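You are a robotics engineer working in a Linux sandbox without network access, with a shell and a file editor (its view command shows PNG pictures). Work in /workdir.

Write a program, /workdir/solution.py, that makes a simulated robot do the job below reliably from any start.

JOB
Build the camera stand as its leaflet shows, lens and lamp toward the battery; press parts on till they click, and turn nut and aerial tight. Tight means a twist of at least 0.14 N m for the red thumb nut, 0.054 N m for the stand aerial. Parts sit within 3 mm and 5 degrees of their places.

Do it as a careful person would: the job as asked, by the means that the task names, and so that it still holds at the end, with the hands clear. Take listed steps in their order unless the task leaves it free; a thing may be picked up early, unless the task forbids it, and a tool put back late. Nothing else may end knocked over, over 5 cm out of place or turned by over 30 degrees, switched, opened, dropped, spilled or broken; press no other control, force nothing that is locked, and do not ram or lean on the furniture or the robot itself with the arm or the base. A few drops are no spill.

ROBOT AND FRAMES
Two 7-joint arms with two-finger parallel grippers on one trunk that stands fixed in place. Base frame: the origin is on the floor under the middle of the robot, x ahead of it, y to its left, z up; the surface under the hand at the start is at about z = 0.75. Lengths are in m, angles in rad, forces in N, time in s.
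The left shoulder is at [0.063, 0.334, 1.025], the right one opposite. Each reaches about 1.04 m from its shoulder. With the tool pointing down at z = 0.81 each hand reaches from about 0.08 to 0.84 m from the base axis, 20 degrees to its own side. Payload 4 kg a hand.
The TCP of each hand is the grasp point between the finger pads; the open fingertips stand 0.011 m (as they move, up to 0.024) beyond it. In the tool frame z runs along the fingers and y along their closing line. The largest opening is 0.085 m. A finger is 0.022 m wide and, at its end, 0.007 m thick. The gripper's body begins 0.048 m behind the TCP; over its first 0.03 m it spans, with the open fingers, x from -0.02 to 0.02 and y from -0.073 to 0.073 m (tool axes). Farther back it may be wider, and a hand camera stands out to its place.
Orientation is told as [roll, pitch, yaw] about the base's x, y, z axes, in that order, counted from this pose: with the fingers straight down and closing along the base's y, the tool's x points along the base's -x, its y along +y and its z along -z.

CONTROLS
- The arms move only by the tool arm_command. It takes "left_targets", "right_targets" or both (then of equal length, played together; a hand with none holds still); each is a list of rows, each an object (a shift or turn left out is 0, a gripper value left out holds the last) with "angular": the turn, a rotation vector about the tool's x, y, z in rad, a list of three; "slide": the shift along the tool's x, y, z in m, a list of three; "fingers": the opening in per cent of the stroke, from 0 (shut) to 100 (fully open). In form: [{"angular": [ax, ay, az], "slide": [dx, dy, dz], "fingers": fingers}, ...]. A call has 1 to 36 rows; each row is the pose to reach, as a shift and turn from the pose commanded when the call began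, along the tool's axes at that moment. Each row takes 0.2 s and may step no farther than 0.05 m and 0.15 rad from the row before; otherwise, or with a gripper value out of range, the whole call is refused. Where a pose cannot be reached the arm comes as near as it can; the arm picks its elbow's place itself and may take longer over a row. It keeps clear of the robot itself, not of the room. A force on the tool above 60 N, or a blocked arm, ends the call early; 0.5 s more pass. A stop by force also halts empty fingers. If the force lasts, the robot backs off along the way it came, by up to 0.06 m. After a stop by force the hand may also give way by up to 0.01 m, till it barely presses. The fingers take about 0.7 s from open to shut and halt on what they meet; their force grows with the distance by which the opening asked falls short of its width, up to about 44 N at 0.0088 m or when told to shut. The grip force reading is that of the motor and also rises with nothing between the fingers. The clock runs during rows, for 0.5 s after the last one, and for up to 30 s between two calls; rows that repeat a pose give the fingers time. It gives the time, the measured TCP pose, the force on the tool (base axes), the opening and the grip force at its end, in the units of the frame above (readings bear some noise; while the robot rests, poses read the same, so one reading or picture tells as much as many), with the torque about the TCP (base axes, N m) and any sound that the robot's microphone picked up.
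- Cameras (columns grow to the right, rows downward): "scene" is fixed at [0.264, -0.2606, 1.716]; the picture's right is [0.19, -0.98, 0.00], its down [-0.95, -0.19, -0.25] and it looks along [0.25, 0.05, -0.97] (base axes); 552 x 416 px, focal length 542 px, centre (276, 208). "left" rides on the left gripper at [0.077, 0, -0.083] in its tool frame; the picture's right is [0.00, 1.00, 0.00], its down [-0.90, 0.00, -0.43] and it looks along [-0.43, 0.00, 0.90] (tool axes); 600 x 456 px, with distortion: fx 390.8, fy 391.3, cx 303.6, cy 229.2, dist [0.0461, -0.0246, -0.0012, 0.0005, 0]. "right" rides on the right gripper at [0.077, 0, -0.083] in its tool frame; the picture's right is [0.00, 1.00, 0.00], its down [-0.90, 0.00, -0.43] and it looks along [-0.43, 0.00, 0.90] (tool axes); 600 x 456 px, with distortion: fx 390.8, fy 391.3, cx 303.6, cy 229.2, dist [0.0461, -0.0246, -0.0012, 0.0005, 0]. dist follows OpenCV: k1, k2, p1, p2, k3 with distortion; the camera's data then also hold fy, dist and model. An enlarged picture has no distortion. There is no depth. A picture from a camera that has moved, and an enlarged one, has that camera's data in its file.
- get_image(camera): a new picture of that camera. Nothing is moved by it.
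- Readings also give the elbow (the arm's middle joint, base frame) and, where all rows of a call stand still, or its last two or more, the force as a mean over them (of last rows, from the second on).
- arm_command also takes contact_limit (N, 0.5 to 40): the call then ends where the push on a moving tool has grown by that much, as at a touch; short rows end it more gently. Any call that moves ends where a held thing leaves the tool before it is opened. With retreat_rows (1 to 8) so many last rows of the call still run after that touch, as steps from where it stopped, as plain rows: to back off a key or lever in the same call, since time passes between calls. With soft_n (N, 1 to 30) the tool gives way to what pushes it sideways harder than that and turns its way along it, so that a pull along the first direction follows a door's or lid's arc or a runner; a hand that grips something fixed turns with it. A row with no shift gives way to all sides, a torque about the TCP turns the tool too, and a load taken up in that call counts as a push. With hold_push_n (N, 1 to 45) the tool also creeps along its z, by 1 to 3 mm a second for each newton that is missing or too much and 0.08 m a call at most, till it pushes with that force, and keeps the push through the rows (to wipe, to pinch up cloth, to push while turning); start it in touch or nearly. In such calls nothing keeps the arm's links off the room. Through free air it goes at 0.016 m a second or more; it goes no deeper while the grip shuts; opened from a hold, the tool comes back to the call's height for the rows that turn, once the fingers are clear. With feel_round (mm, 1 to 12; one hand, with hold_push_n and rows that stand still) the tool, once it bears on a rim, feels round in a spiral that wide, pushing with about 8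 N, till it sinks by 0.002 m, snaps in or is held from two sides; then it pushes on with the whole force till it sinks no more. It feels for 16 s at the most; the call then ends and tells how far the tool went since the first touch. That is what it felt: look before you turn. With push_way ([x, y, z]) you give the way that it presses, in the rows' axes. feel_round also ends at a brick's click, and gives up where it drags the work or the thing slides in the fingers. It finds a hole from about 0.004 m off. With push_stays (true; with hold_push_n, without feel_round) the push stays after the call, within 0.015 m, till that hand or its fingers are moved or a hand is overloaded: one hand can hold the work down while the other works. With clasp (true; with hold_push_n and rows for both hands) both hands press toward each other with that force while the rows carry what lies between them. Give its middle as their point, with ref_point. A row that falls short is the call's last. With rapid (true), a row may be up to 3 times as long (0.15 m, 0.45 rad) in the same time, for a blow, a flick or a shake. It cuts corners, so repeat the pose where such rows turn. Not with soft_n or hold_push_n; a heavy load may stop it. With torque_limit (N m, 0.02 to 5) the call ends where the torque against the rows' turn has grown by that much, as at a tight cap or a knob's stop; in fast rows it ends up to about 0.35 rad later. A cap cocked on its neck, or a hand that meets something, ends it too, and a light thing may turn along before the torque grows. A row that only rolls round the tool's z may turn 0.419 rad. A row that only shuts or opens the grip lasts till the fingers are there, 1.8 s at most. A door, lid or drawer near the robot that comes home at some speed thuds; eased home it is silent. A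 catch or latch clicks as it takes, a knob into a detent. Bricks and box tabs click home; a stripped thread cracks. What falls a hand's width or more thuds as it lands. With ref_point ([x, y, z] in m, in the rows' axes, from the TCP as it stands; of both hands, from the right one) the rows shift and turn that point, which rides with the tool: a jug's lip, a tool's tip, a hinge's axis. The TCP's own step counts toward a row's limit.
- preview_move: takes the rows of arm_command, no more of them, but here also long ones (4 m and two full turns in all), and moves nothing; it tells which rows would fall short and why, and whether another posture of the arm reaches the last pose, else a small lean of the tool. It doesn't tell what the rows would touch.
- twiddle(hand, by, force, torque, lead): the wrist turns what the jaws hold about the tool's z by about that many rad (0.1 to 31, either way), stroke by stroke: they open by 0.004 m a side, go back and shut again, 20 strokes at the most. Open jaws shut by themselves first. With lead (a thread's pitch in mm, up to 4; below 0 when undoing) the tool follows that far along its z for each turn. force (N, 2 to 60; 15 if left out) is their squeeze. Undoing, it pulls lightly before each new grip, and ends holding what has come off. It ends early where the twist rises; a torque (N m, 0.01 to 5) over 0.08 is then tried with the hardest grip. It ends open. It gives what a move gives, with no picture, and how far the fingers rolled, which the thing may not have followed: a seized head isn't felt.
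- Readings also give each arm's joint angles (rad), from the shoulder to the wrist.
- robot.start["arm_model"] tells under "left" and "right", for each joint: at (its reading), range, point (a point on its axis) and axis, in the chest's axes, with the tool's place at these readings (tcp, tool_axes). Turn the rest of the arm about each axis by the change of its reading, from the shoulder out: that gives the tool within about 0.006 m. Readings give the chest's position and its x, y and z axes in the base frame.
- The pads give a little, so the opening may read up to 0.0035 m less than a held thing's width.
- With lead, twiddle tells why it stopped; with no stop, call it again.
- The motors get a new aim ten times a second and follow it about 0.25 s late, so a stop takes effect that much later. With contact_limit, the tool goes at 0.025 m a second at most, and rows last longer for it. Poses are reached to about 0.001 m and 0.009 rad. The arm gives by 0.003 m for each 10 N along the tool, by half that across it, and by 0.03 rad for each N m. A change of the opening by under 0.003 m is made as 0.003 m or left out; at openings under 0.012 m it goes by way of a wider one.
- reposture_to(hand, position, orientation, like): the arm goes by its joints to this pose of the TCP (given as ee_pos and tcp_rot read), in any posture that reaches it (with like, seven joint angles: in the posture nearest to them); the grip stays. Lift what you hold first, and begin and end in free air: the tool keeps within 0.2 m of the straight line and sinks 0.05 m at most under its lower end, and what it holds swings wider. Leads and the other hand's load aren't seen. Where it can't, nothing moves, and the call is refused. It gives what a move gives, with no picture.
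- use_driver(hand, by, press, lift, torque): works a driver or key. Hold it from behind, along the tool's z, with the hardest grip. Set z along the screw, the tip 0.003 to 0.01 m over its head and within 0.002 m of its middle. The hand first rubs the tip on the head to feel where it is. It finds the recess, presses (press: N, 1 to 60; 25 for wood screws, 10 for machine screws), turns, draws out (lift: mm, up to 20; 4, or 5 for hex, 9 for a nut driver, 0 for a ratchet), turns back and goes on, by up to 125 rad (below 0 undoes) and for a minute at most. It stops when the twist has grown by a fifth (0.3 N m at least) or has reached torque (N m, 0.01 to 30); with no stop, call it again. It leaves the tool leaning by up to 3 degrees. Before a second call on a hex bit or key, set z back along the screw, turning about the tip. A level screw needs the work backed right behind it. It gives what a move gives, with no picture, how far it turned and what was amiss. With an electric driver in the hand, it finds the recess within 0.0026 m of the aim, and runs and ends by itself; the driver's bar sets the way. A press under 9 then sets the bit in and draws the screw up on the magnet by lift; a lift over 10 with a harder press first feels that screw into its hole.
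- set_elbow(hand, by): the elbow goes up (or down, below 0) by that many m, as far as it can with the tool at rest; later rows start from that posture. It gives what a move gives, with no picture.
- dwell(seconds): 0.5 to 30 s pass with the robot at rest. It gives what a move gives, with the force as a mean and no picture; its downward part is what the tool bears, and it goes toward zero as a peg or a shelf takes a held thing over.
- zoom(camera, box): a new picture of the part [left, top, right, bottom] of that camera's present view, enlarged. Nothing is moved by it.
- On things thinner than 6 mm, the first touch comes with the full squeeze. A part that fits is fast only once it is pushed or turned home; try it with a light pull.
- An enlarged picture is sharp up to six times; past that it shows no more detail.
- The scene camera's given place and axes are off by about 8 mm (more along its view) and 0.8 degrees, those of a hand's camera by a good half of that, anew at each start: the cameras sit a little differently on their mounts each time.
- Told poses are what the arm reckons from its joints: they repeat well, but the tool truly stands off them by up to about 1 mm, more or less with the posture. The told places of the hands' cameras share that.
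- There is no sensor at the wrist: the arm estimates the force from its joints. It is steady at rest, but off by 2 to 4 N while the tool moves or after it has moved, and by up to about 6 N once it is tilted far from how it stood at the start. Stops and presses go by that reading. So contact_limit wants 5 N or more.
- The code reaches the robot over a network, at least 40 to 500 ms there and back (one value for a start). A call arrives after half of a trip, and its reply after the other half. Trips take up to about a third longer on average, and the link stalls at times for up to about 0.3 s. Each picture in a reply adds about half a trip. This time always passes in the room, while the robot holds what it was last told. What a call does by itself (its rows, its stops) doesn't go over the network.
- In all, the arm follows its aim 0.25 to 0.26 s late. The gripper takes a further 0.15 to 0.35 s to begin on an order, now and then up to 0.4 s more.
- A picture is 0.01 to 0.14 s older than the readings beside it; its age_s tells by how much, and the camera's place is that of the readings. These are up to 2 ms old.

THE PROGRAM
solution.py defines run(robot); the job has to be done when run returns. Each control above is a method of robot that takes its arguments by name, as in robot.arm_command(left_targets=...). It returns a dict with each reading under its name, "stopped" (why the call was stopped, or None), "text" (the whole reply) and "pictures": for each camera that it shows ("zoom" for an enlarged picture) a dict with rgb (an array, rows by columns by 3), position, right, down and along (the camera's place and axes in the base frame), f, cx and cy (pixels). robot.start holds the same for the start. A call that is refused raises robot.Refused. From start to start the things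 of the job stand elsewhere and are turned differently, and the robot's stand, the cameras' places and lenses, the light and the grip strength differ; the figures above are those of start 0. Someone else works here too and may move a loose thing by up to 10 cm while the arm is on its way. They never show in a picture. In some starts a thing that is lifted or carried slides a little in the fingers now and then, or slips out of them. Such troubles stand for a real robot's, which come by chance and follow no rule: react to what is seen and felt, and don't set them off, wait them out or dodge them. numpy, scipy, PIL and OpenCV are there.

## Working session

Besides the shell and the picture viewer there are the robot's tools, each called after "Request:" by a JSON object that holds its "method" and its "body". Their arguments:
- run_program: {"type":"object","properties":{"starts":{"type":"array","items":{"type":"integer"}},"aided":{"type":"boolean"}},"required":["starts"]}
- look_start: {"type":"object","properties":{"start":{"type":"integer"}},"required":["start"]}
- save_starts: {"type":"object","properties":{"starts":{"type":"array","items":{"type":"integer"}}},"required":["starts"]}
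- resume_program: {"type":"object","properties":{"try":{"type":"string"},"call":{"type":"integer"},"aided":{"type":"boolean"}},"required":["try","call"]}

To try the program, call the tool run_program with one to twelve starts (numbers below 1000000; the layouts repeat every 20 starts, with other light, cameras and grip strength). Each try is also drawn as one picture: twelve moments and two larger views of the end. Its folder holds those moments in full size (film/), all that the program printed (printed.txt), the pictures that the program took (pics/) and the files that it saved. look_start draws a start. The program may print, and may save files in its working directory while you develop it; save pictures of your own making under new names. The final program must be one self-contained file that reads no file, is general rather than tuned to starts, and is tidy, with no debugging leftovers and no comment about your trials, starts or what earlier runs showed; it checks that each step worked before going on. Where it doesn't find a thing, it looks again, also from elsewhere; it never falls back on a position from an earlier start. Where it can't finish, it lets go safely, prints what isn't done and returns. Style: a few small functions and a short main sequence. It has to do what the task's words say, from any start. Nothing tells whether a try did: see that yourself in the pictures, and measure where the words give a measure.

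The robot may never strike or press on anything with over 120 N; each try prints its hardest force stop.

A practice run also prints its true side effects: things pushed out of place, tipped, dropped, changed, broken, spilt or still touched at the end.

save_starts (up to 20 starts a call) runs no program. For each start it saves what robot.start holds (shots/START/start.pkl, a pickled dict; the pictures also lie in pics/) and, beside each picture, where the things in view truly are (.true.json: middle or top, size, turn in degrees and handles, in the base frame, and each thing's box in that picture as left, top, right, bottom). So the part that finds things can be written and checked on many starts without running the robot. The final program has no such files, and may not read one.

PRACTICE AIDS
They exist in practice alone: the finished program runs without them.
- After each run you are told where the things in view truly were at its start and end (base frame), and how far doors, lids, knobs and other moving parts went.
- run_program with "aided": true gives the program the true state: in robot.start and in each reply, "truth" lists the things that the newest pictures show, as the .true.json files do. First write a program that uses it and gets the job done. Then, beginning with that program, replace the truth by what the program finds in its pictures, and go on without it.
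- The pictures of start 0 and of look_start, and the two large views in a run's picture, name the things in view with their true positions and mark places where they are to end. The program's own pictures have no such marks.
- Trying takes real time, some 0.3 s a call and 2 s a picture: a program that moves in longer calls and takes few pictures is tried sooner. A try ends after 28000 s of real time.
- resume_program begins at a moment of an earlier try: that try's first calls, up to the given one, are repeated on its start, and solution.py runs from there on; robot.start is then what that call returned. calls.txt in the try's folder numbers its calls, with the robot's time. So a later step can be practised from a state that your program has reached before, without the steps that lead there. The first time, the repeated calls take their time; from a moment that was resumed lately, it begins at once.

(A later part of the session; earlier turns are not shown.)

View /workdir/tmp/a.png

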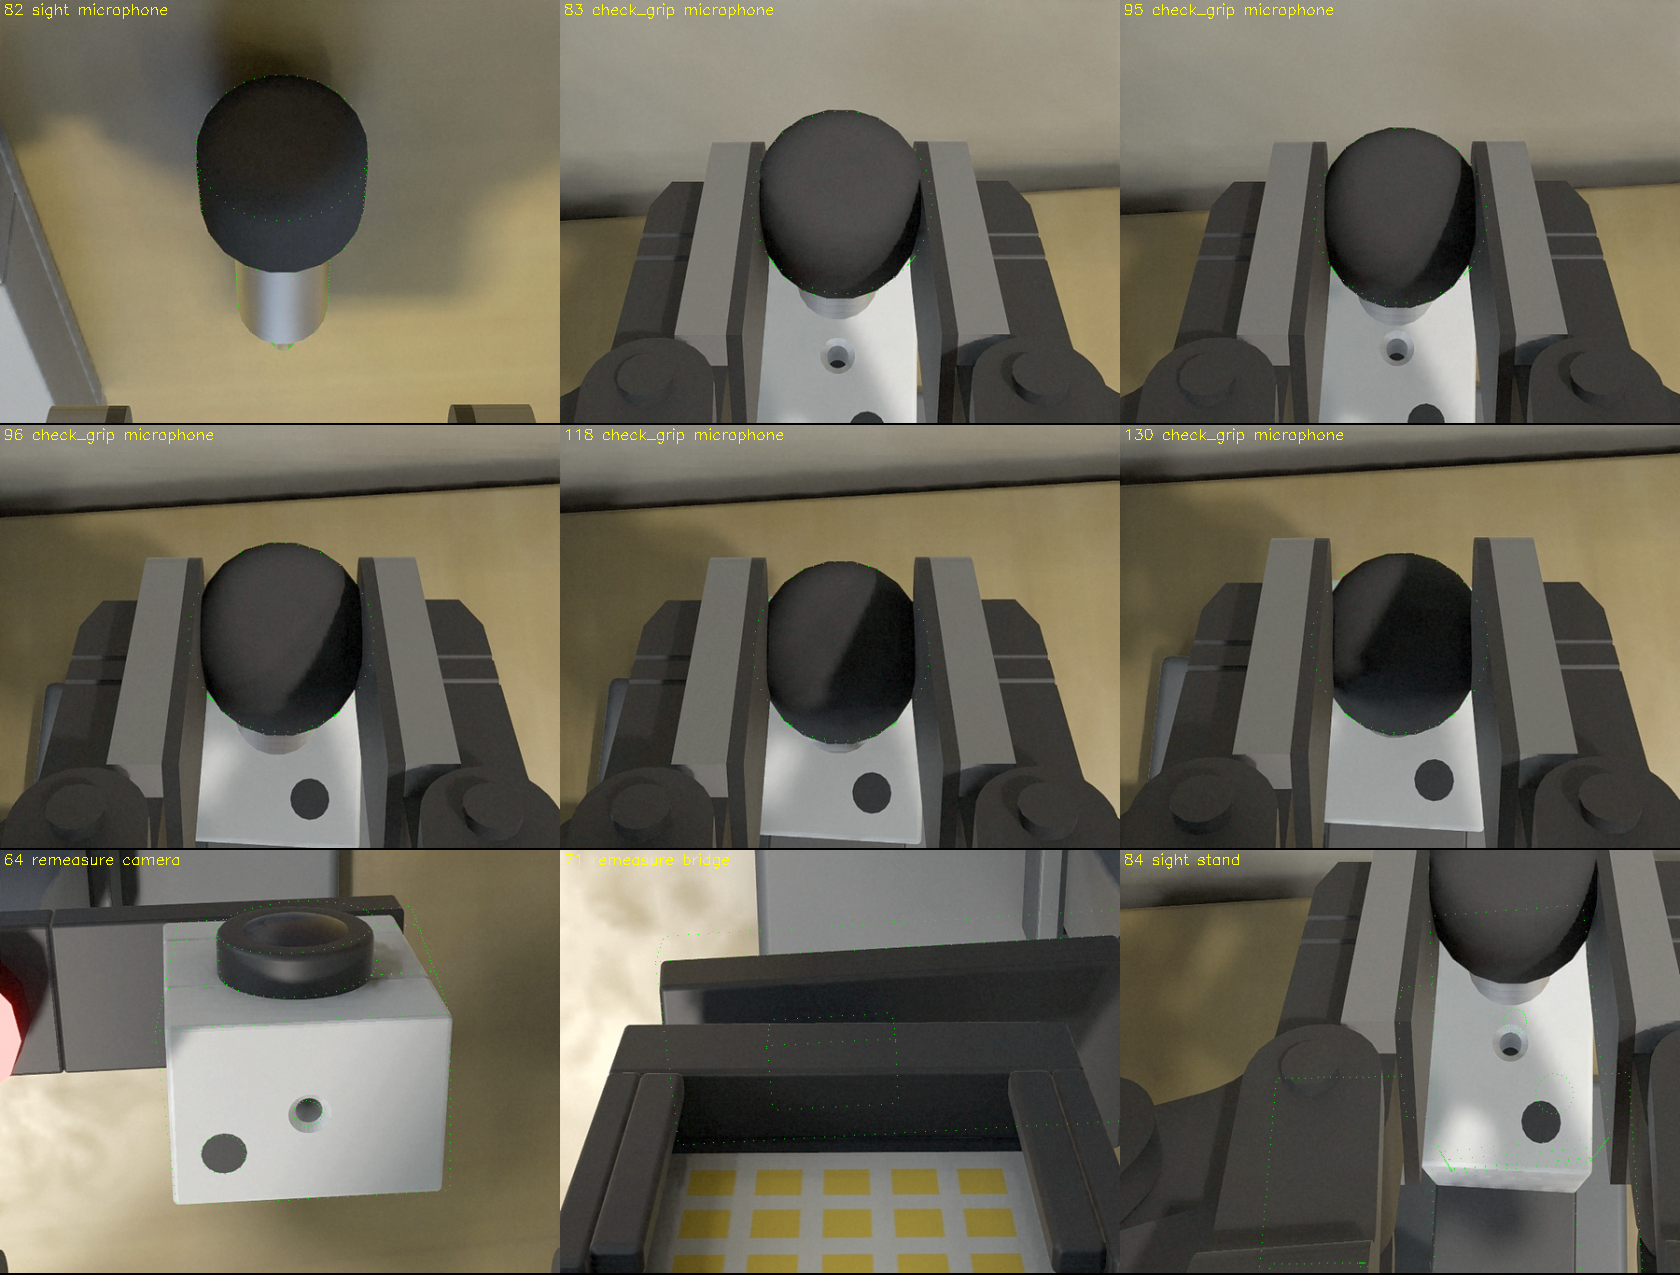

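```bash
cd /workdir && wc -l src/*.py && cat src/1_geometry.py src/2_shapes.py
```

```text
   70 src/1_geometry.py
  126 src/2_shapes.py
  145 src/3_sight.py
  204 src/4_search.py
  181 src/5_arm.py
  203 src/6_plan.py
  174 src/7_bench.py
  315 src/8_job.py
 1418 total
import collections
import functools
import itertools

import cv2
import numpy as np
from scipy import ndimage
from scipy.spatial.transform import Rotation

# ---------------------------------------------------------------- geometry
# Poses are 4 x 4 matrices. Lengths are in millimetres throughout; only the calls to the robot use metres.

TABLE = 750.0
inv = np.linalg.inv


def pose(shift=(0, 0, 0), turn=(0, 0, 0)):
    T = np.eye(4)
    T[:3, :3] = cv2.Rodrigues(np.array(turn, float))[0]
    T[:3, 3] = shift
    return T


def at(x=0.0, y=0.0, z=0.0):
    return pose((x, y, z))


def rx(degrees):
    return pose(turn=(np.radians(degrees), 0, 0))


def ry(degrees):
    return pose(turn=(0, np.radians(degrees), 0))


def rz(degrees):
    return pose(turn=(0, 0, np.radians(degrees)))


def turn_of(T):
    return Rotation.from_matrix(T[:3, :3]).as_rotvec()


def apply(T, points):
    """The points (n x 3) as seen from outside the frame T, or outside each of a stack of frames."""
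    return points @ np.swapaxes(T[..., :3, :3], -1, -2) + T[..., None, :3, 3]


def unit(v):
    return v / np.maximum(np.linalg.norm(v, axis=-1, keepdims=True), 1e-12)


def gap(A, B):
    """The distance (mm) and the angle (degrees) between two poses."""
    return np.linalg.norm(A[:3, 3] - B[:3, 3]), np.degrees(np.linalg.norm(turn_of(inv(A) @ B)))


def wrap(angle):
    return (angle + np.pi) % (2 * np.pi) - np.pi


def heading(T):
    """The compass direction (rad) of a tool's closing line."""
    return np.arctan2(-T[0, 1], T[1, 1])


HERE = np.eye(4)
DOWN = ry(180)


# ---------------------------------------------------------------- shapes

def rect(width, depth):
    return np.array([[1, -1], [1, 1], [-1, 1], [-1, -1]]) * [width / 2, depth / 2]


def ring(diameter, sides=24):
    angles = (np.arange(sides) + 0.5) * 2 * np.pi / sides
    return np.c_[np.cos(angles), np.sin(angles)] * diameter / 2


class Solid:
    """A convex body between a lower and an upper outline. A very thin one is a mark drawn on a face."""

    def __init__(self, lower, upper, z0, z1, colour, place, bevel=0.0):
        self.moved = lambda T: Solid(lower, upper, z0, z1, colour, T @ place, bevel)
        count = len(lower)
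        low, high = apply(place, np.c_[lower, [z0] * count]), apply(place, np.c_[upper, [z1] * count])
        next_low, next_high = np.roll(low, -1, 0), np.roll(high, -1, 0)
        up, side = np.tile(place[:3, 2], (count, 1)), unit(np.cross(next_low - low, high - low))
        self.flat, self.colour, self.bevel, self.corners = z1 - z0 < 1, colour, bevel, np.r_[low, high]
        self.normals = np.r_[side, up[:1], -up[:1]]
        self.offsets = (self.normals * np.r_[low, high[:1], low[:1]]).sum(1)
        self.edges = [(high, next_high, up, up, True)] if self.flat else [
            (high, next_high, side, up, count < 13 or side[0] @ up[0] < 0.3),
            (low, next_low, side, -up, count < 13 or side[0] @ up[0] > -0.3),
            (low, high, np.roll(side, 1, 0), side, count < 9)]

    def entry(self, points, rays):
        """How far each ray runs until it enters the body; infinity where it misses."""
        rate = rays @ self.normals.T + 1e-9
        run = (self.offsets - 0.05 - points @ self.normals.T) / rate
        enter, leave = np.where(rate < 0, run, -1e4).max(1), np.where(rate >= 0, run, 1e4).min(1)
        return np.where(leave > np.maximum(enter, 0.2), enter, np.inf)


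def box(width, depth, z0, z1, colour=None, place=HERE, bevel=0.7):
    return Solid(rect(width, depth), rect(width, depth), z0, z1, colour, place, bevel)


def rod(lower, upper, z0, z1, colour=None, place=HERE, sides=24):
    return Solid(ring(lower, sides), ring(upper, sides), z0, z1, colour, place)


def mark(outline, place, colour=None):
    return Solid(outline, outline, -0.5, 0.06, colour, place)


class Shape:
    """Solids and marks, with sample points along all their edges."""

    def __init__(self, *pieces, spacing=1.5):
        self.pieces = pieces
        self.solids = [piece for piece in pieces if not piece.flat]
        self.corners = np.vstack([solid.corners for solid in self.solids])
        self.middle = (self.corners.min(0) + self.corners.max(0)) / 2
        samples = []
        for piece in pieces:
            for starts, ends, first, second, sharp in piece.edges:
                for a, b, n1, n2 in zip(starts, ends, first, second):
                    count = max(1, int(np.linalg.norm(b - a) / spacing))
                    samples += [np.r_[a + (i + 0.5) / count * (b - a), unit(b - a), n1, n2, piece.bevel, sharp]
                                for i in range(count)]
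        self.samples = np.array(samples)

    def hides(self, points, eye):
        rays, reach = unit(eye - points), np.linalg.norm(eye - points, axis=1)
        return np.any([solid.entry(points, rays) < reach for solid in self.solids], axis=0)

    def contour(self, eye):
        """The edge points that show from the eye, and the edges' directions there."""
        points, along, n1, n2, bevel, sharp = np.split(self.samples, [3, 6, 9, 12, 13], axis=1)
        rays = unit(eye - points)
        front1, front2 = (rays * n1).sum(1) > 0, (rays * n2).sum(1) > 0
        rim = front1 != front2
        shown = rim | (front1 & front2 & (sharp[:, 0] > 0))
        shown[shown] = ~self.hides(points[shown], eye)
        out, across = n1 + n2, unit(np.cross(rays, along))
        across *= np.sign((across * out).sum(1))[:, None]
        rounded = points + bevel * (np.where(rim[:, None], across, unit(out)) - out)
        return rounded[shown], along[shown]

    def rest(self, turned):
        """The pose of the shape, turned so, with its middle over the origin and its lowest point at z = 0."""
        corners = apply(turned, self.corners)
        low, high = corners.min(0), corners.max(0)
        return at(-(low[0] + high[0]) / 2, -(low[1] + high[1]) / 2, -low[2]) @ turned

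    def from_above(self, T, places):
        """The height and colour that the shape, at pose T, shows over each of the places (n x 2)."""
        starts = apply(inv(T), np.c_[places, np.full(len(places), 2000.0)])
        runs = np.array([piece.entry(starts, np.tile(-T[2, :3], (len(places), 1))) for piece in self.pieces])
        return 2000 - runs.min(0), np.array([piece.colour for piece in self.pieces])[runs.argmin(0)]


# Each part stands upright in its own frame: the origin is in its underside and its front looks along -y.
FRONT, BACK = rx(90), rx(-90)
SHAPES = {
    "foot": Shape(box(100, 60, 0, 1.2), box(150, 110, 1.2, 20, "dark", bevel=3),
                  box(36, 36, 20, 40, "dark", at(0, 20)), mark(rect(27.5, 27.5), at(0, 20, 40), "dark"),
                  box(48.8, 24.8, 20, 36, "dark", at(0, -36)), mark(rect(43.5, 19.6), at(0, -36, 36), "dark"),
                  rod(5.6, 5.6, 20, 27.6, None, at(58, -36)), spacing=2.5),
    "battery": Shape(box(40, 16, 0, 48, "blue", bevel=1), mark(rect(32, 20.4), at(0, -8, 31.8) @ FRONT, "light"),
                     mark(rect(32, 20.4), at(0, 8, 31.8) @ BACK, "light")),
    "aerial": Shape(rod(12.6, 12.6, 0, 12, None), rod(12.3, 12.7, 12, 31, "dark"), rod(12.7, 8.7, 31, 71, "dark"),
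                    rod(8.7, 7, 71, 74.7, "dark")),
    "column": Shape(box(24, 24, 0, 85, "light"), box(14, 14, 85, 94, "light"), rod(6, 6, 94, 109, "light")),
    "bridge": Shape(box(164, 30, 0, 10, "dark"), mark(rect(14.7, 14.7), at(0, 0, 10)),
                    box(17.6, 10.4, 10, 18.7, "light", at(-58)), box(17.6, 10.4, 10, 18.7, "light", at(58))),
    "nut": Shape(rod(17.5, 17.5, 0, 3.4, "red"), rod(26.6, 26.6, 3.4, 14, "red", sides=12),
                 mark(ring(6.6), at(0, 0, 14)), spacing=1),
    "camera": Shape(box(42, 30, 0, 10, "white"), box(42, 30, 10, 32, "white"), box(42, 30, 32, 48, "white"),
                    rod(24.7, 24.7, 0, 7, "dark", at(0, -15, 27) @ FRONT),
                    mark(ring(4.3), at(0, 0, 47.9)), mark(ring(6.7), at(13, 6, 48), "dark"),
                    mark(rect(19.5, 12), rx(180), "dark")),
    "lamp": Shape(box(50, 32.8, 0, 11, "dark", at(0, -4.4), bevel=1), box(50, 24, 11, 51.7, "dark", bevel=1),
                  *[box(3.4, 8.8, 11, 46, "dark", at(x, -16.4), bevel=0.5) for x in (-23.2, 23.2)],
                  *[box(4.4, 3.3, 11, 44, "dark", at(x, -19), bevel=0.5) for x in (-19.3, 19.3)],
                  mark(rect(38, 34), at(0, -12.2, 31.7) @ FRONT, "light"), mark(rect(19.5, 12), rx(180), "dark")),
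    "filter": Shape(box(41.9, 4.2, 0, 53.7, "orange", bevel=0.5)),
    "microphone": Shape(rod(3.4, 3.4, 1, 14, None), rod(13, 13, 14, 40, "light"), rod(13, 20.7, 40, 43.1, "dark"),
                        rod(20.7, 20.7, 43.1, 56.7, "dark"), rod(20.7, 15, 56.7, 60, "dark"), spacing=1),
    "rack": Shape(box(180, 40, 0, 20, "light"), spacing=3),
}
```

```bash
cd /workdir && cat src/3_sight.py
```

```text
# ---------------------------------------------------------------- pictures

MOUNT = at(77.5, -0.9, -83.5) @ ry(-25.47) @ rz(90)


def fingertip(opening):
    """How far the fingertips stand beyond the TCP."""
    return np.sqrt(57.0 ** 2 - (opening / 2 - 5.5) ** 2) - 32.5


def hand_boxes(opening):
    """The hand as boxes in the tool frame: width, depth, lowest z, highest z, and x, y of the middle."""
    tip, half = fingertip(opening), opening / 2
    boxes = [(40, 84, -100, -48, 0, 0), (76, 76, -260, -98, 0, 0), (24, 38, -118, -81, -44, 0),
             (36, 32, -113, -83, 79, 0), (40, 90, -162, -141, 57, 0), (110, 110, -360, -260, 0, 0)]
    for side in (-1, 1):
        boxes += [(22, 7, tip - 38, tip, 0, side * (half + 3.5)), (20, 7, tip - 42, tip - 6, 0, side * (half + 10.5)),
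                  (30, 31, tip - 60, tip - 39, 0, side * (half + 16.5)), (40, 50, -90, tip - 60, 0, side * 49)]
    return boxes


class View:
    """A picture from the hand camera, free of distortion. `correction` takes the told camera pose to the true one."""

    correction = HERE

    def __init__(self, picture, opening):
        self.rgb, self.f, self.centre = picture["rgb"], picture["f"], np.array([picture["cx"], picture["cy"]])
        if "dist" in picture:
            lens = np.array([[self.f, 0, picture["cx"]], [0, picture["fy"], picture["cy"]], [0, 0, 1]])
            ideal = np.array([[self.f, 0, picture["cx"]], [0, self.f, picture["cy"]], [0, 0, 1]])
            maps = cv2.initUndistortRectifyMap(lens, np.array(picture["dist"]), None, ideal,
                                               self.rgb.shape[1::-1], cv2.CV_32FC1)
            self.rgb = cv2.remap(self.rgb, *maps, cv2.INTER_LINEAR, borderMode=cv2.BORDER_REPLICATE)
        axes = Rotation.from_matrix(np.array([picture["right"], picture["down"], picture["along"]]).T)
        self.told = pose(1000 * np.array(picture["position"]), axes.as_rotvec())
        self.tool = self.told @ inv(MOUNT)
        self.tone = cv2.GaussianBlur(np.log(self.rgb.astype(np.float32) + 25), (0, 0), 0.8)
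        self.fingers = Shape(*[box(w + 2, d + 2, z0, z1 + 1, place=at(x, y))
                               for w, d, z0, z1, x, y in hand_boxes(opening)[6:]], spacing=1e3)

    @property
    def camera(self):
        return self.told @ View.correction

    def pixels(self, seen):
        """Where points given in the camera's frame fall in the picture."""
        return self.centre + self.f * seen[..., :2] / np.maximum(seen[..., 2:], 1)

    def apart(self, points, others):
        """How far (mm) the points seem to lie from the others at the most, across the line of sight."""
        seen, moved = apply(inv(self.camera), points), apply(inv(self.camera), others)
        return np.linalg.norm(np.cross(unit(seen), moved), axis=1).max()

    def within(self, pixels):
        return ((pixels > 3) & (pixels < np.array(self.rgb.shape[1::-1]) - 4)).all(-1)

    def unhidden(self, load):
        """An image that is 0 where the fingers or their load (points in the tool frame) are in the way, else 1."""
        image = np.ones(self.rgb.shape[:2], np.uint8)
        for points in [solid.corners for solid in self.fingers.solids] + load:
            outline = cv2.convexHull(self.pixels(apply(inv(MOUNT @ View.correction), points)).astype(np.int32))
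            cv2.fillConvexPoly(image, outline, 0)
        return cv2.erode(image, np.ones((15, 15), np.uint8))

    def nearest_edges(self, pixels, normals, reach):
        """For each pixel the offset of the likeliest edge along its normal, and that edge's contrast."""
        steps = np.arange(-reach - 2, reach + 3)
        profile = 0
        for aside in (-2, 0, 2):
            line = (pixels + aside * normals[:, ::-1] * [1, -1])[:, None] + steps[:, None] * normals[:, None]
            profile = profile + cv2.remap(self.tone, line.astype(np.float32), None, cv2.INTER_LINEAR,
                                          borderMode=cv2.BORDER_REPLICATE) / 3
        slope, steps = np.linalg.norm(profile[:, 2:] - profile[:, :-2], axis=2), steps[2:-2]
        before, here, after = slope[:, :-2], slope[:, 1:-1], slope[:, 2:]
        merit = np.where((here >= before) & (here > after), here / (here + 0.15), 0) * np.exp(-(steps / reach) ** 2)
        best = np.arange(len(pixels)), merit.argmax(1)
        bend = np.minimum(before[best] - 2 * here[best] + after[best], -1e-6)
        offsets = steps[best[1]] + np.clip((before[best] - after[best]) / bend / 2, -0.5, 0.5)
        return offsets, np.where(merit[best] > 0, here[best], 0)

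    def match(self, shape, T, reach, blockers=()):
        """Pairs the shape's contour with edges in the picture up to `reach` mm off.

        Gives the contour points (camera frame), the way each is measured, how far off it is (mm) and the contrast.
        """
        camera = self.camera
        points, along = shape.contour((inv(T) @ camera)[:3, 3])
        into = inv(camera) @ T
        seen = apply(into, points)
        shown = self.within(self.pixels(seen))
        for other, place in [(self.fingers, self.tool), *blockers]:
            eye = (inv(place) @ camera)[:3, 3]
            shown[shown] = ~other.hides(apply(inv(place) @ T, points[shown]), eye)
        if not shown.any():
            return np.zeros((0, 3)), np.zeros((0, 3)), np.zeros(0), np.zeros(0)
        seen, along = seen[shown], along[shown] @ into[:3, :3].T
        normals = unit(self.pixels(seen + 0.1 * along) - self.pixels(seen))[:, ::-1] * [1, -1]
        scale = self.f / seen[:, 2]
        offsets, contrast = self.nearest_edges(self.pixels(seen), normals, max(2, round(reach * scale.mean())))
        ways = np.c_[normals, -(normals * seen[:, :2]).sum(1) / seen[:, 2]]
        return seen, ways, offsets / scale, contrast


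ON_TABLE = (30, 30, 0.01, 0.01, 0.01, 500)
IN_HAND = (6, 0.3, 6, 3, 150, 3)
IN_SEAT = (1, 1, 4, 15, 15, 30)
FROM_AFAR = (8, 6, 4, 3, 2, 1.5)
FINE = (3, 2, 1.5, 1, 0.7, 0.7)
COARSE = (6, 4) + FINE


def fit(views, shape, T, freedom=ON_TABLE, frame=None, reaches=FINE, blockers=(), calibrate=False):
    """Moves the pose T until the shape's contour lies on the edges in all views.

    `freedom` is how far it may be expected to shift (mm) and turn (mrad) along the axes of `frame`.
    With `calibrate` the camera's place on the hand is fitted too. Gives the pose and the share of contour found.
    """
    frame = pose(T[:3, 3]) if frame is None else frame
    stiffness = np.diag(0.2 / np.r_[freedom, (5, 5, 5, 8, 8, 8) if calibrate else [1e-6] * 6] ** 2)
    first, mounted, total, found = T, View.correction, np.zeros(12), 0.0
    for reach in reaches:
        slopes, misses, contrasts = [], [], []
        for view in views:
            seen, ways, off, contrast = view.match(shape, T, reach, blockers)
            into = inv(frame) @ view.camera
            local, local_ways = apply(into, seen), ways @ into[:3, :3].T
            slopes.append(np.c_[local_ways, np.cross(local, local_ways) / 1000, -ways, -np.cross(seen, ways) / 1000])
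            misses.append(off)
            contrasts.append(contrast)
        J, miss, contrast = np.vstack(slopes), np.concatenate(misses), np.concatenate(contrasts)
        if len(miss) < 12:
            return first, 0.0
        step = np.zeros(12)
        for _ in range(5):
            weight = (contrast / (contrast + 0.1)) ** 2 / (1 + (3 * (miss - J @ step) / reach) ** 2) ** 2
            step = np.linalg.solve(J.T @ (J * weight[:, None]) + stiffness, J.T @ (weight * miss) - stiffness @ total)
        total += step
        T = frame @ pose(total[:3], total[3:6] / 1000) @ inv(frame) @ first
        if calibrate:
            View.correction = mounted @ pose(total[6:9], total[9:] / 1000)
        found = np.mean(np.minimum(contrast / 0.08, 1) ** 2 * (np.abs(miss - J @ step) < 0.6 * reach))
    return T, found
```

```bash
cd /workdir && cat src/4_search.py
```

```text
# ---------------------------------------------------------------- finding things

CELL, CORNER, MAP = 2.5, np.array([100.0, -850.0]), (360, 460)
PLACES = CORNER + CELL * np.moveaxis(np.indices(MAP), 0, -1)
WORKPLACE = (np.abs(PLACES - [500, -310]) < [320, 440]).all(-1)

# The least and the most brightness, red over green and green over blue (logarithms), against the table top.
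COLOURS = {
    "wood": ((-1.1, -0.08, -0.22), (0.6, 0.08, 0.22)),
    "dark": ((-4.0, -0.27, -0.65), (-0.1, -0.03, -0.2)),
    "light": ((-0.6, -0.27, -0.65), (2.0, -0.05, -0.27)),
    "white": ((0.0, -0.27, -0.65), (2.0, -0.05, -0.3)),
    "blue": ((-4.0, -2.0, -2.0), (2.0, -0.21, -0.58)),
    "red": ((-4.0, 0.5, -1.0), (2.0, 3.0, 1.0)),
    "orange": ((-1.3, 0.12, -0.1), (2.0, 0.45, 2.0)),
}
# How each thing can lie, the likeliest way first, and after what turn (degrees) an upright thing looks the same.
SIDES = [rx(90), HERE, rx(-90), ry(90), ry(-90), rx(180)]
RESTS = {
    "stand": [HERE], "rack": [HERE], "bridge": [HERE, rx(180), rx(90)], "battery": [rx(90), HERE, ry(90), rx(180)],
    "camera": SIDES, "lamp": SIDES, "nut": [HERE, rx(180), ry(90)], "column": [HERE, ry(90)],
    "microphone": [ry(82)], "filter": [HERE, rx(90)], "aerial": [HERE, ry(90)],
}
SAME_AFTER = {"rack": 180, "bridge": 180, "filter": 180, "battery": 180, "column": 90, "nut": 30, "aerial": 30,
              "microphone": 30}
IN_RACK = {"filter": 4.0, "aerial": 4.0}


def cells(points):
    """The map's row and column under each point."""
    index = np.clip(np.round((points[..., :2] - CORNER) / CELL).astype(int), 0, np.array(MAP) - 1)
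    return index[..., 0], index[..., 1]


def disc(radius):
    return cv2.getStructuringElement(cv2.MORPH_ELLIPSE, (2 * round(radius / CELL) + 1,) * 2)


def footprint(points):
    """A map that is 1 inside the points' outline."""
    outline = cv2.convexHull(np.stack(cells(points)[::-1], -1).astype(np.int32))
    return cv2.fillConvexPoly(np.zeros(MAP, np.uint8), outline, 1)


def corners(name, T):
    return apply(T, SHAPES[name].corners)


def middle(name, T):
    """The middle of the upright box round a thing."""
    points = corners(name, T)
    return (points.min(0) + points.max(0)) / 2


def rests(name):
    return [SHAPES[name].rest(turned) for turned in RESTS[name]]


def alternatives(name, T):
    """All the ways in which a thing may lie where it seems to lie, square to the pose T."""
    level = T[:3, np.abs(T[2, :3]).argmin()]
    spot = pose((*middle(name, T)[:2], TABLE), (0, 0, np.arctan2(level[1], level[0])))
    found = [T]
    for rest, yaw in itertools.product(rests(name), (0, 90, 180, 270)):
        if not any(alike(name, spot @ rz(yaw) @ rest, other) for other in found):
            found.append(spot @ rz(yaw) @ rest)
    return found


def alike(name, A, B):
    """Whether a thing looks the same in both attitudes."""
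    between, period = inv(A) @ B, SAME_AFTER.get(name, 360)
    return between[2, 2] > 0.9 and abs((np.degrees(heading(between)) + period / 2) % period - period / 2) < 20


def turned_like(name, T, like):
    """Of the poses in which an upright thing looks the same as in T, the one that is turned most like `like`."""
    turns = range(0, 360, SAME_AFTER.get(name, 360) if T[2, 2] > 0.9 else 360)
    return min((T @ rz(turn) for turn in turns), key=lambda other: gap(other, like)[1])


def blockers(name, T, things):
    """The other things that may hide some of a thing, as shapes with their poses."""
    return [(SHAPES[other], place) for other, place in things.items()
            if other != name and np.linalg.norm(middle(other, place)[:2] - middle(name, T)[:2]) < 130]


def template(shape, T, count=110):
    """Points on the upper side of a shape and points round it, each with the shape's colour nearest to it."""
    span = np.abs(apply(T, shape.corners)[:, :2]).max() + 8
    places = np.stack(np.meshgrid(*[np.arange(-span, span)] * 2), -1)
    heights, colours = [grid.reshape(places.shape[:2]) for grid in shape.from_above(T, places.reshape(-1, 2))]
    depth = ndimage.distance_transform_edt(heights > 0)
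    inner = (depth > min(2.5, 0.6 * depth.max())) & np.isin(colours, list(COLOURS))
    outer = np.abs(ndimage.distance_transform_edt(heights <= 0) - 5) < 1
    nearest = tuple(ndimage.distance_transform_edt(~inner, return_distances=False, return_indices=True))
    points, colours = np.dstack([places, heights[nearest] - 1.5]), colours[nearest]
    picks = [tuple(np.random.default_rng(0).permutation(np.argwhere(part))[:count].T) for part in (inner, outer)]
    return [(points[pick], colours[pick]) for pick in picks]


class Survey:
    """Pictures of the table from several sides, laid over each other in level planes."""

    def __init__(self, views, load):
        self.views, self.planes = views, {}
        self.seen, tones = [view.unhidden(load) for view in views], []
        for view, seen in zip(views, self.seen):
            red, green, blue = cv2.split(np.log(cv2.GaussianBlur(view.rgb.astype(np.float32), (0, 0), 0.7) + 6))
            tones.append(cv2.merge([green, red - green, green - blue]) * seen[..., None])
        centre = (np.abs(PLACES - [460, -300]) < [220, 280]).all(-1)
        laid = np.vstack([self.lay(view, tone, 0)[centre] for view, tone in zip(views, tones)])
        table = np.median(laid[laid[:, 0] > 0], axis=0)
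        self.masks = {name: [cv2.inRange(tone - table, *limits) & seen for tone, seen in zip(tones, self.seen)]
                      for name, limits in COLOURS.items()}
        patches = ndimage.label(ndimage.binary_opening(self.share("wood", 0) > 0.3, iterations=2))[0]
        self.covered = patches != np.bincount(patches[patches > 0], minlength=2).argmax()
        wide = cv2.morphologyEx(self.covered.astype(np.uint8), cv2.MORPH_OPEN, disc(75))
        self.beyond = ndimage.binary_dilation(wide, np.ones((3, 3)), 10, self.covered)

    @staticmethod
    def lay(view, image, height):
        """The image as it falls on the map at that height above the table."""
        lens = np.array([[view.f, 0, view.centre[0]], [0, view.f, view.centre[1]], [0, 0, 1]])
        grid = np.array([[0, CELL, CORNER[0]], [CELL, 0, CORNER[1]], [0, 0, TABLE + height], [0, 0, 1]])
        return cv2.warpPerspective(image, lens @ inv(view.camera)[:3] @ grid, MAP[::-1],
                                   flags=cv2.INTER_NEAREST | cv2.WARP_INVERSE_MAP)

    def share(self, colour, height):
        """A map of the share of the pictures that show the colour at that height."""
        height = 3 * round(height / 3)
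        if (colour, height) not in self.planes:
            shown, seen = [sum(self.lay(view, image, height) for view, image in zip(self.views, images))
                           for images in (self.masks[colour], self.seen)]
            self.planes[colour, height] = (shown / np.maximum(seen, 2)).astype(np.float32)
        return self.planes[colour, height]

    def likeness(self, groups, places, yaws):
        """How well (0 to 1) the pictures suit a template at each of the places, turned by its yaw."""
        cos, sin = np.cos(yaws), np.sin(yaws)
        inner, outer = [[(colour, z, cells(places + np.c_[cos * x - sin * y, sin * x + cos * y]))
                         for (x, y, z), colour in zip(points, colours)] for points, colours in groups]
        lacking = [1 - self.share(colour, z)[cell] for colour, z, cell in inner]
        going_on = [(self.share(colour, z)[cell] + 1 - self.share("wood", z)[cell]) / 2 for colour, z, cell in outer]
        return (1 - np.sqrt(np.mean(np.square(lacking), axis=0))) * (1 - np.sqrt(np.mean(np.square(going_on), axis=0)))

    def candidates(self, name, rest, free, count):
        """The likeliest poses of a thing that rests so, somewhere on the free cells, each after its likeness."""
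        groups = template(SHAPES[name], rest)
        (points, colours), found = groups[0], []
        central = np.linalg.norm(points[:, :2], axis=1).argsort()[:5]
        plausible = np.mean([self.share(colours[i], points[i, 2]) for i in central], axis=0) > 0.2
        period = SAME_AFTER.get(name, 360) if abs(rest[2, 2]) > 0.9 else 360
        turns, spots = np.radians(np.arange(0, period, 10)), PLACES[free & plausible]
        places, yaws = np.repeat(spots, len(turns), axis=0), np.tile(turns, len(spots))
        best = np.argsort(-self.likeness([(p[:10], c[:10]) for p, c in groups], places, yaws))[:4000]
        places, yaws = np.repeat(places[best], 3, axis=0), (yaws[best, None] + np.radians([-3.3, 0, 3.3])).ravel()
        scores = self.likeness(groups, places, yaws)
        while len(found) < count and scores.max(initial=0) > 0.15:
            best = scores.argmax()
            found.append((scores[best], pose((*places[best], TABLE), (0, 0, yaws[best])) @ rest))
            alike = np.abs((np.degrees(yaws - yaws[best]) + period / 2) % period - period / 2) < max(period / 5, 16)
            scores[alike & (np.linalg.norm(places - places[best], axis=1) < 30)] = 0
        return found

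    def options(self, name, things):
        """Likely poses of a thing among the other things, each after its likeness."""
        taken = {other: footprint(corners(other, T)) > 0 for other, T in things.items()}
        free = WORKPLACE & ~ndimage.binary_dilation(self.beyond, iterations=2) & ~np.any([*taken.values()], axis=0)
        ways = [(rest, free) for rest in rests(name)]
        if name in IN_RACK and "rack" in things:
            ways.insert(0, (at(z=IN_RACK[name]) @ ways[0][0], taken["rack"]))
        found = [(likeness * (0.75 if rank else 1), T) for rank, (rest, area) in enumerate(ways)
                 for likeness, T in self.candidates(name, rest, area, 3 if rank else 12)]
        return [option for option in found if option[0] > 0.6 * max(likeness for likeness, _ in found)]

    def find(self, name, things):
        """The pose of a thing among the other things, or None."""
        best, best_merit = None, 0.22
        for likeness, T in self.options(name, things):
            T, found = fit(self.views, SHAPES[name], T, reaches=FROM_AFAR, blockers=blockers(name, T, things))
            if found * np.sqrt(likeness) > best_merit:
                best, best_merit = T, found * np.sqrt(likeness)
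        return best

    def right_edge(self):
        """The y of the table's right edge, behind which a wall stands."""
        rows = (PLACES[:, 0, 0] > 300) & (PLACES[:, 0, 0] < 650)
        return CORNER[1] + CELL * np.percentile(self.covered[rows].argmin(1), 30)

    def clutter(self, things):
        """A map of how high everything else stands. What is wide counts as a leaflet that leans back."""
        standing = self.covered.astype(np.uint8)
        for name, T in things.items():
            standing[cv2.dilate(footprint(corners(name, T)), disc(25 if name == "stand" else 10)) > 0] = 0
        standing = cv2.morphologyEx(standing, cv2.MORPH_OPEN, disc(5)) > 0
        heights = np.zeros(MAP, np.float32)
        for height in range(12, 130, 9):
            heights[standing] = height
            standing &= self.share("wood", height) < 0.1
        slope = np.minimum(12 + 1.55 * CELL * ndimage.distance_transform_edt(self.beyond), 280)
        return np.where(self.beyond, slope, heights).astype(np.float32)
```

```bash
cd /workdir && cat src/5_arm.py
```

```text
# ---------------------------------------------------------------- the arm

def turns_zyz(R):
    return np.arctan2(R[..., 1, 2], R[..., 0, 2]), np.arccos(np.clip(R[..., 2, 2], -1, 1)), \
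        np.arctan2(R[..., 2, 1], -R[..., 2, 0])


def joint_places(start, side):
    return 1000 * (np.array(start["arm_model"][side]["point"]) + start["chest position"])


class Reach:
    """The right arm's inverse kinematics, for a row of elbow places."""

    SWIVELS = np.radians(np.arange(-60, 61, 15))

    def __init__(self, start):
        model, joints = start["arm_model"]["right"], joint_places(start, "right")
        self.shoulder, self.limits = joints[1], np.array(model["range"])
        self.upper, self.fore = np.linalg.norm(joints[3] - joints[1]), np.linalg.norm(joints[5] - joints[3])
        self.hand = 1000 * np.linalg.norm(np.array(model["tcp"]) - model["point"][5])
        self.straight, self.wall = np.array(model["tool_axes"]).T, -600.0
        for axis, angle in list(zip(model["axis"], model["at"]))[::-1]:
            self.straight = pose(turn=-angle * np.array(axis))[:3, :3] @ self.straight

    def postures(self, tools):
        """Joint angles (poses x swivels x 7) and how much room each posture leaves (rad, below 0 if out of reach)."""
        line = tools[:, :3, 3] - self.hand * tools[:, :3, 2] - self.shoulder
        span, line = np.linalg.norm(line, axis=1)[:, None], unit(line)[:, None]
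        bend = np.arccos(np.clip((span ** 2 - self.upper ** 2 - self.fore ** 2) / (2 * self.upper * self.fore), -1, 1))
        rise = np.arctan2(self.fore * np.sin(bend), self.upper + self.fore * np.cos(bend))[..., None]
        up = unit([0, 0, 1] - line * line[..., 2:])
        out = np.cos(self.SWIVELS)[:, None] * up + np.sin(self.SWIVELS)[:, None] * np.cross(line, up)
        upper = np.cos(rise) * line + np.sin(rise) * out
        hinge = np.cross(out, line)
        fore = unit(span[..., None] * line - self.upper * upper)
        q1, q2, q3 = turns_zyz(np.stack([np.cross(hinge, upper), hinge, upper], -1))
        q5, q6, q7 = turns_zyz(np.stack([np.cross(hinge, fore), hinge, fore], -2)
                               @ (tools[:, None, :3, :3] @ self.straight.T))
        back = np.abs(q3) > 2
        q1, q2, q3 = np.where(back, wrap(q1 + np.pi), q1), np.where(back, -q2, q2), np.where(back, wrap(q3 + np.pi), q3)
        angles = np.stack([q1, q2, -q3, bend + 0 * q1, -q5, q6, -q7], -1)
        room = np.minimum(angles - self.limits[:, 0], self.limits[:, 1] - angles).min(-1)
        aside = self.shoulder[1] + np.minimum(span * line[..., 1], self.upper * upper[..., 1] - 30) - self.wall
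        room = np.minimum.reduce([room, q6 - 0.1, bend - 0.2 + 0 * q1, 2.2 - np.abs(q5), (aside - 55) / 150])
        return angles, np.minimum(room, 0.5) - 0.25 * self.SWIVELS ** 2

    def room(self, *stages):
        """The room left along each of several moves; every stage is a stack with one pose per move."""
        angles, rooms = zip(*[self.postures(np.array(stage)) for stage in stages])
        rolls = np.array(angles)[..., 6]
        return np.where(np.ptp(rolls, axis=0) < 2, np.min(rooms, axis=0), -1).max(1)

    def drawn_in(self, T):
        """The pose, drawn toward the shoulder if the arm would have to stretch out for it."""
        line = T[:3, 3] - self.hand * T[:3, 2] - self.shoulder
        most = np.sqrt(max((self.upper + self.fore - 12) ** 2 - line[2] ** 2, 0))
        return at(*unit(line[:2]) * min(0, most - np.linalg.norm(line[:2]))) @ T

    def posture(self, *tools):
        """The best joint angles for the first pose, given that the others are to follow."""
        angles, rooms = self.postures(np.array(tools))
        return angles[0, rooms.min(0).argmax()]


def glide(A, B, spin=None, stride=45.0, twist=0.14):
    """Poses along the straight way from A to B, turning by `spin` (rad) about the upright."""
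    spin = wrap(heading(B) - heading(A)) if spin is None else spin
    rest = turn_of(inv(A) @ pose(turn=(0, 0, -spin)) @ B)
    shift = B[:3, 3] - A[:3, 3]
    count = int(max(np.linalg.norm(shift) / stride, (abs(spin) + np.linalg.norm(rest)) / twist)) + 1
    path = []
    for share in np.arange(1, count + 1) / count:
        T = pose(turn=(0, 0, share * spin)) @ A @ pose(turn=share * rest)
        T[:3, 3] = A[:3, 3] + share * shift
        path.append(T)
    return path


def upright(T):
    """The tool pose T with the fingers turned straight down."""
    return pose(T[:3, 3], (0, 0, heading(T))) @ DOWN


class Trouble(Exception):
    """Something is not as it should be."""


class Arm:
    """One arm with its gripper and camera."""

    def __init__(self, robot, side):
        self.robot, self.side, self.reply, self.clicked = robot, side, robot.start, False
        self.lens, self.shoulder = robot.start["pictures"][side], joint_places(robot.start, side)[1]

    def reading(self, name):
        return np.array(self.reply[f"{self.side}_{name}"])

    @property
    def tool(self):
        turn = Rotation.from_euler("xyz", self.reading("tcp_rot")).as_rotvec()
        return pose(1000 * self.reading("ee_pos"), turn) @ DOWN

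    @property
    def opening(self):
        return 1000 * float(self.reading("gripper_width"))

    def call(self, control, **arguments):
        try:
            self.reply = getattr(self.robot, control)(**arguments)
        except self.robot.Refused as refusal:
            raise Trouble(f"{control} was refused ({refusal})") from None
        self.clicked |= "snap" in str(self.reply.get("heard"))
        return self.reply["stopped"]

    def rows(self, rows, **options):
        return self.call("arm_command", **{f"{self.side}_targets": rows}, **options)

    def follow(self, path, **options):
        """Runs through the poses; gives the reason if it was stopped on the way."""
        for first in range(0, len(path), 18):
            steps = inv(self.tool) @ np.array(glide(self.tool, path[first]) + path[first + 1:first + 18])
            stopped = self.rows([{"slide": (step[:3, 3] / 1000).tolist(), "angular": turn_of(step).tolist()}
                                 for step in steps], **options)
            if stopped:
                return stopped
        return None

    def move(self, *path):
        """Goes through the poses in free air."""
        stopped = self.follow([T for A, B in zip([self.tool, *path], path) for T in glide(A, B)] + [path[-1]])
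        if stopped:
            raise Trouble(f"the arm was stopped ({stopped})")

    def trim(self, T):
        """Takes out what is left of the offset from T, down to the arm's own step."""
        for _ in range(3):
            if np.abs(self.tool[:3, 3] - T[:3, 3]).max() > 0.6 or gap(self.tool, T)[1] > 0.55:
                self.move(T)

    def feel(self, T, stride=2.0, limit=7):
        """Goes slowly toward T, but only until it touches something."""
        return self.follow(glide(self.tool, T, stride=stride) + [T], contact_limit=limit)

    def push(self, force, lean=0.22, **options):
        """Pushes straight down. The aim leans toward the shoulder, since the arm gives outward under the load."""
        way = unit(np.r_[lean * unit(self.shoulder[:2] - self.tool[:2, 3]), -1])
        self.rows([{}] * 8, hold_push_n=force, push_way=(way @ self.tool[:3, :3]).tolist(), **options)

    def twiddle(self, by, lead, torque):
        """Turns what the fingers hold along its thread; gives the angle turned and the reason if it was stopped."""
        stopped = self.call("twiddle", hand=self.side, by=by, lead=lead if by > 0 else -lead, torque=torque)
        return abs(self.reply["fingers rolled"]), stopped

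    def rise(self, height):
        self.move(at(z=height) @ self.tool)

    def reposture(self, T, angles):
        orientation = Rotation.from_matrix((T @ DOWN)[:3, :3]).as_euler("xyz")
        self.call("reposture_to", hand=self.side, position=(T[:3, 3] / 1000).tolist(),
                  orientation=orientation.tolist(), like=angles.tolist())

    def open(self, opening):
        self.rows([{"fingers": float(np.clip(opening / 0.85, 0, 100))}])

    def picture(self):
        return View(self.robot.get_image(camera=self.side)["pictures"][self.side], self.opening)

    def close_up(self, points, margin=10.0):
        """An enlarged picture of the points with a margin (mm) round them."""
        seen = apply(inv(self.tool @ MOUNT @ View.correction), points)
        depth = np.maximum(seen[:, 2:], 30)
        pixels = [self.lens["cx"], self.lens["cy"]] + self.lens["f"] * seen[:, :2] / depth
        size = np.array(self.lens["rgb"].shape[1::-1])
        border = margin * self.lens["f"] / depth.mean()
        low = np.clip(pixels.min(0) - border, 0, size - 80)
        high = np.clip(pixels.max(0) + border, low + 80, size)
        reply = self.robot.zoom(camera=self.side, box=[int(value) for value in (*low, *high)])
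        return View(reply["pictures"]["zoom"], self.opening)
```

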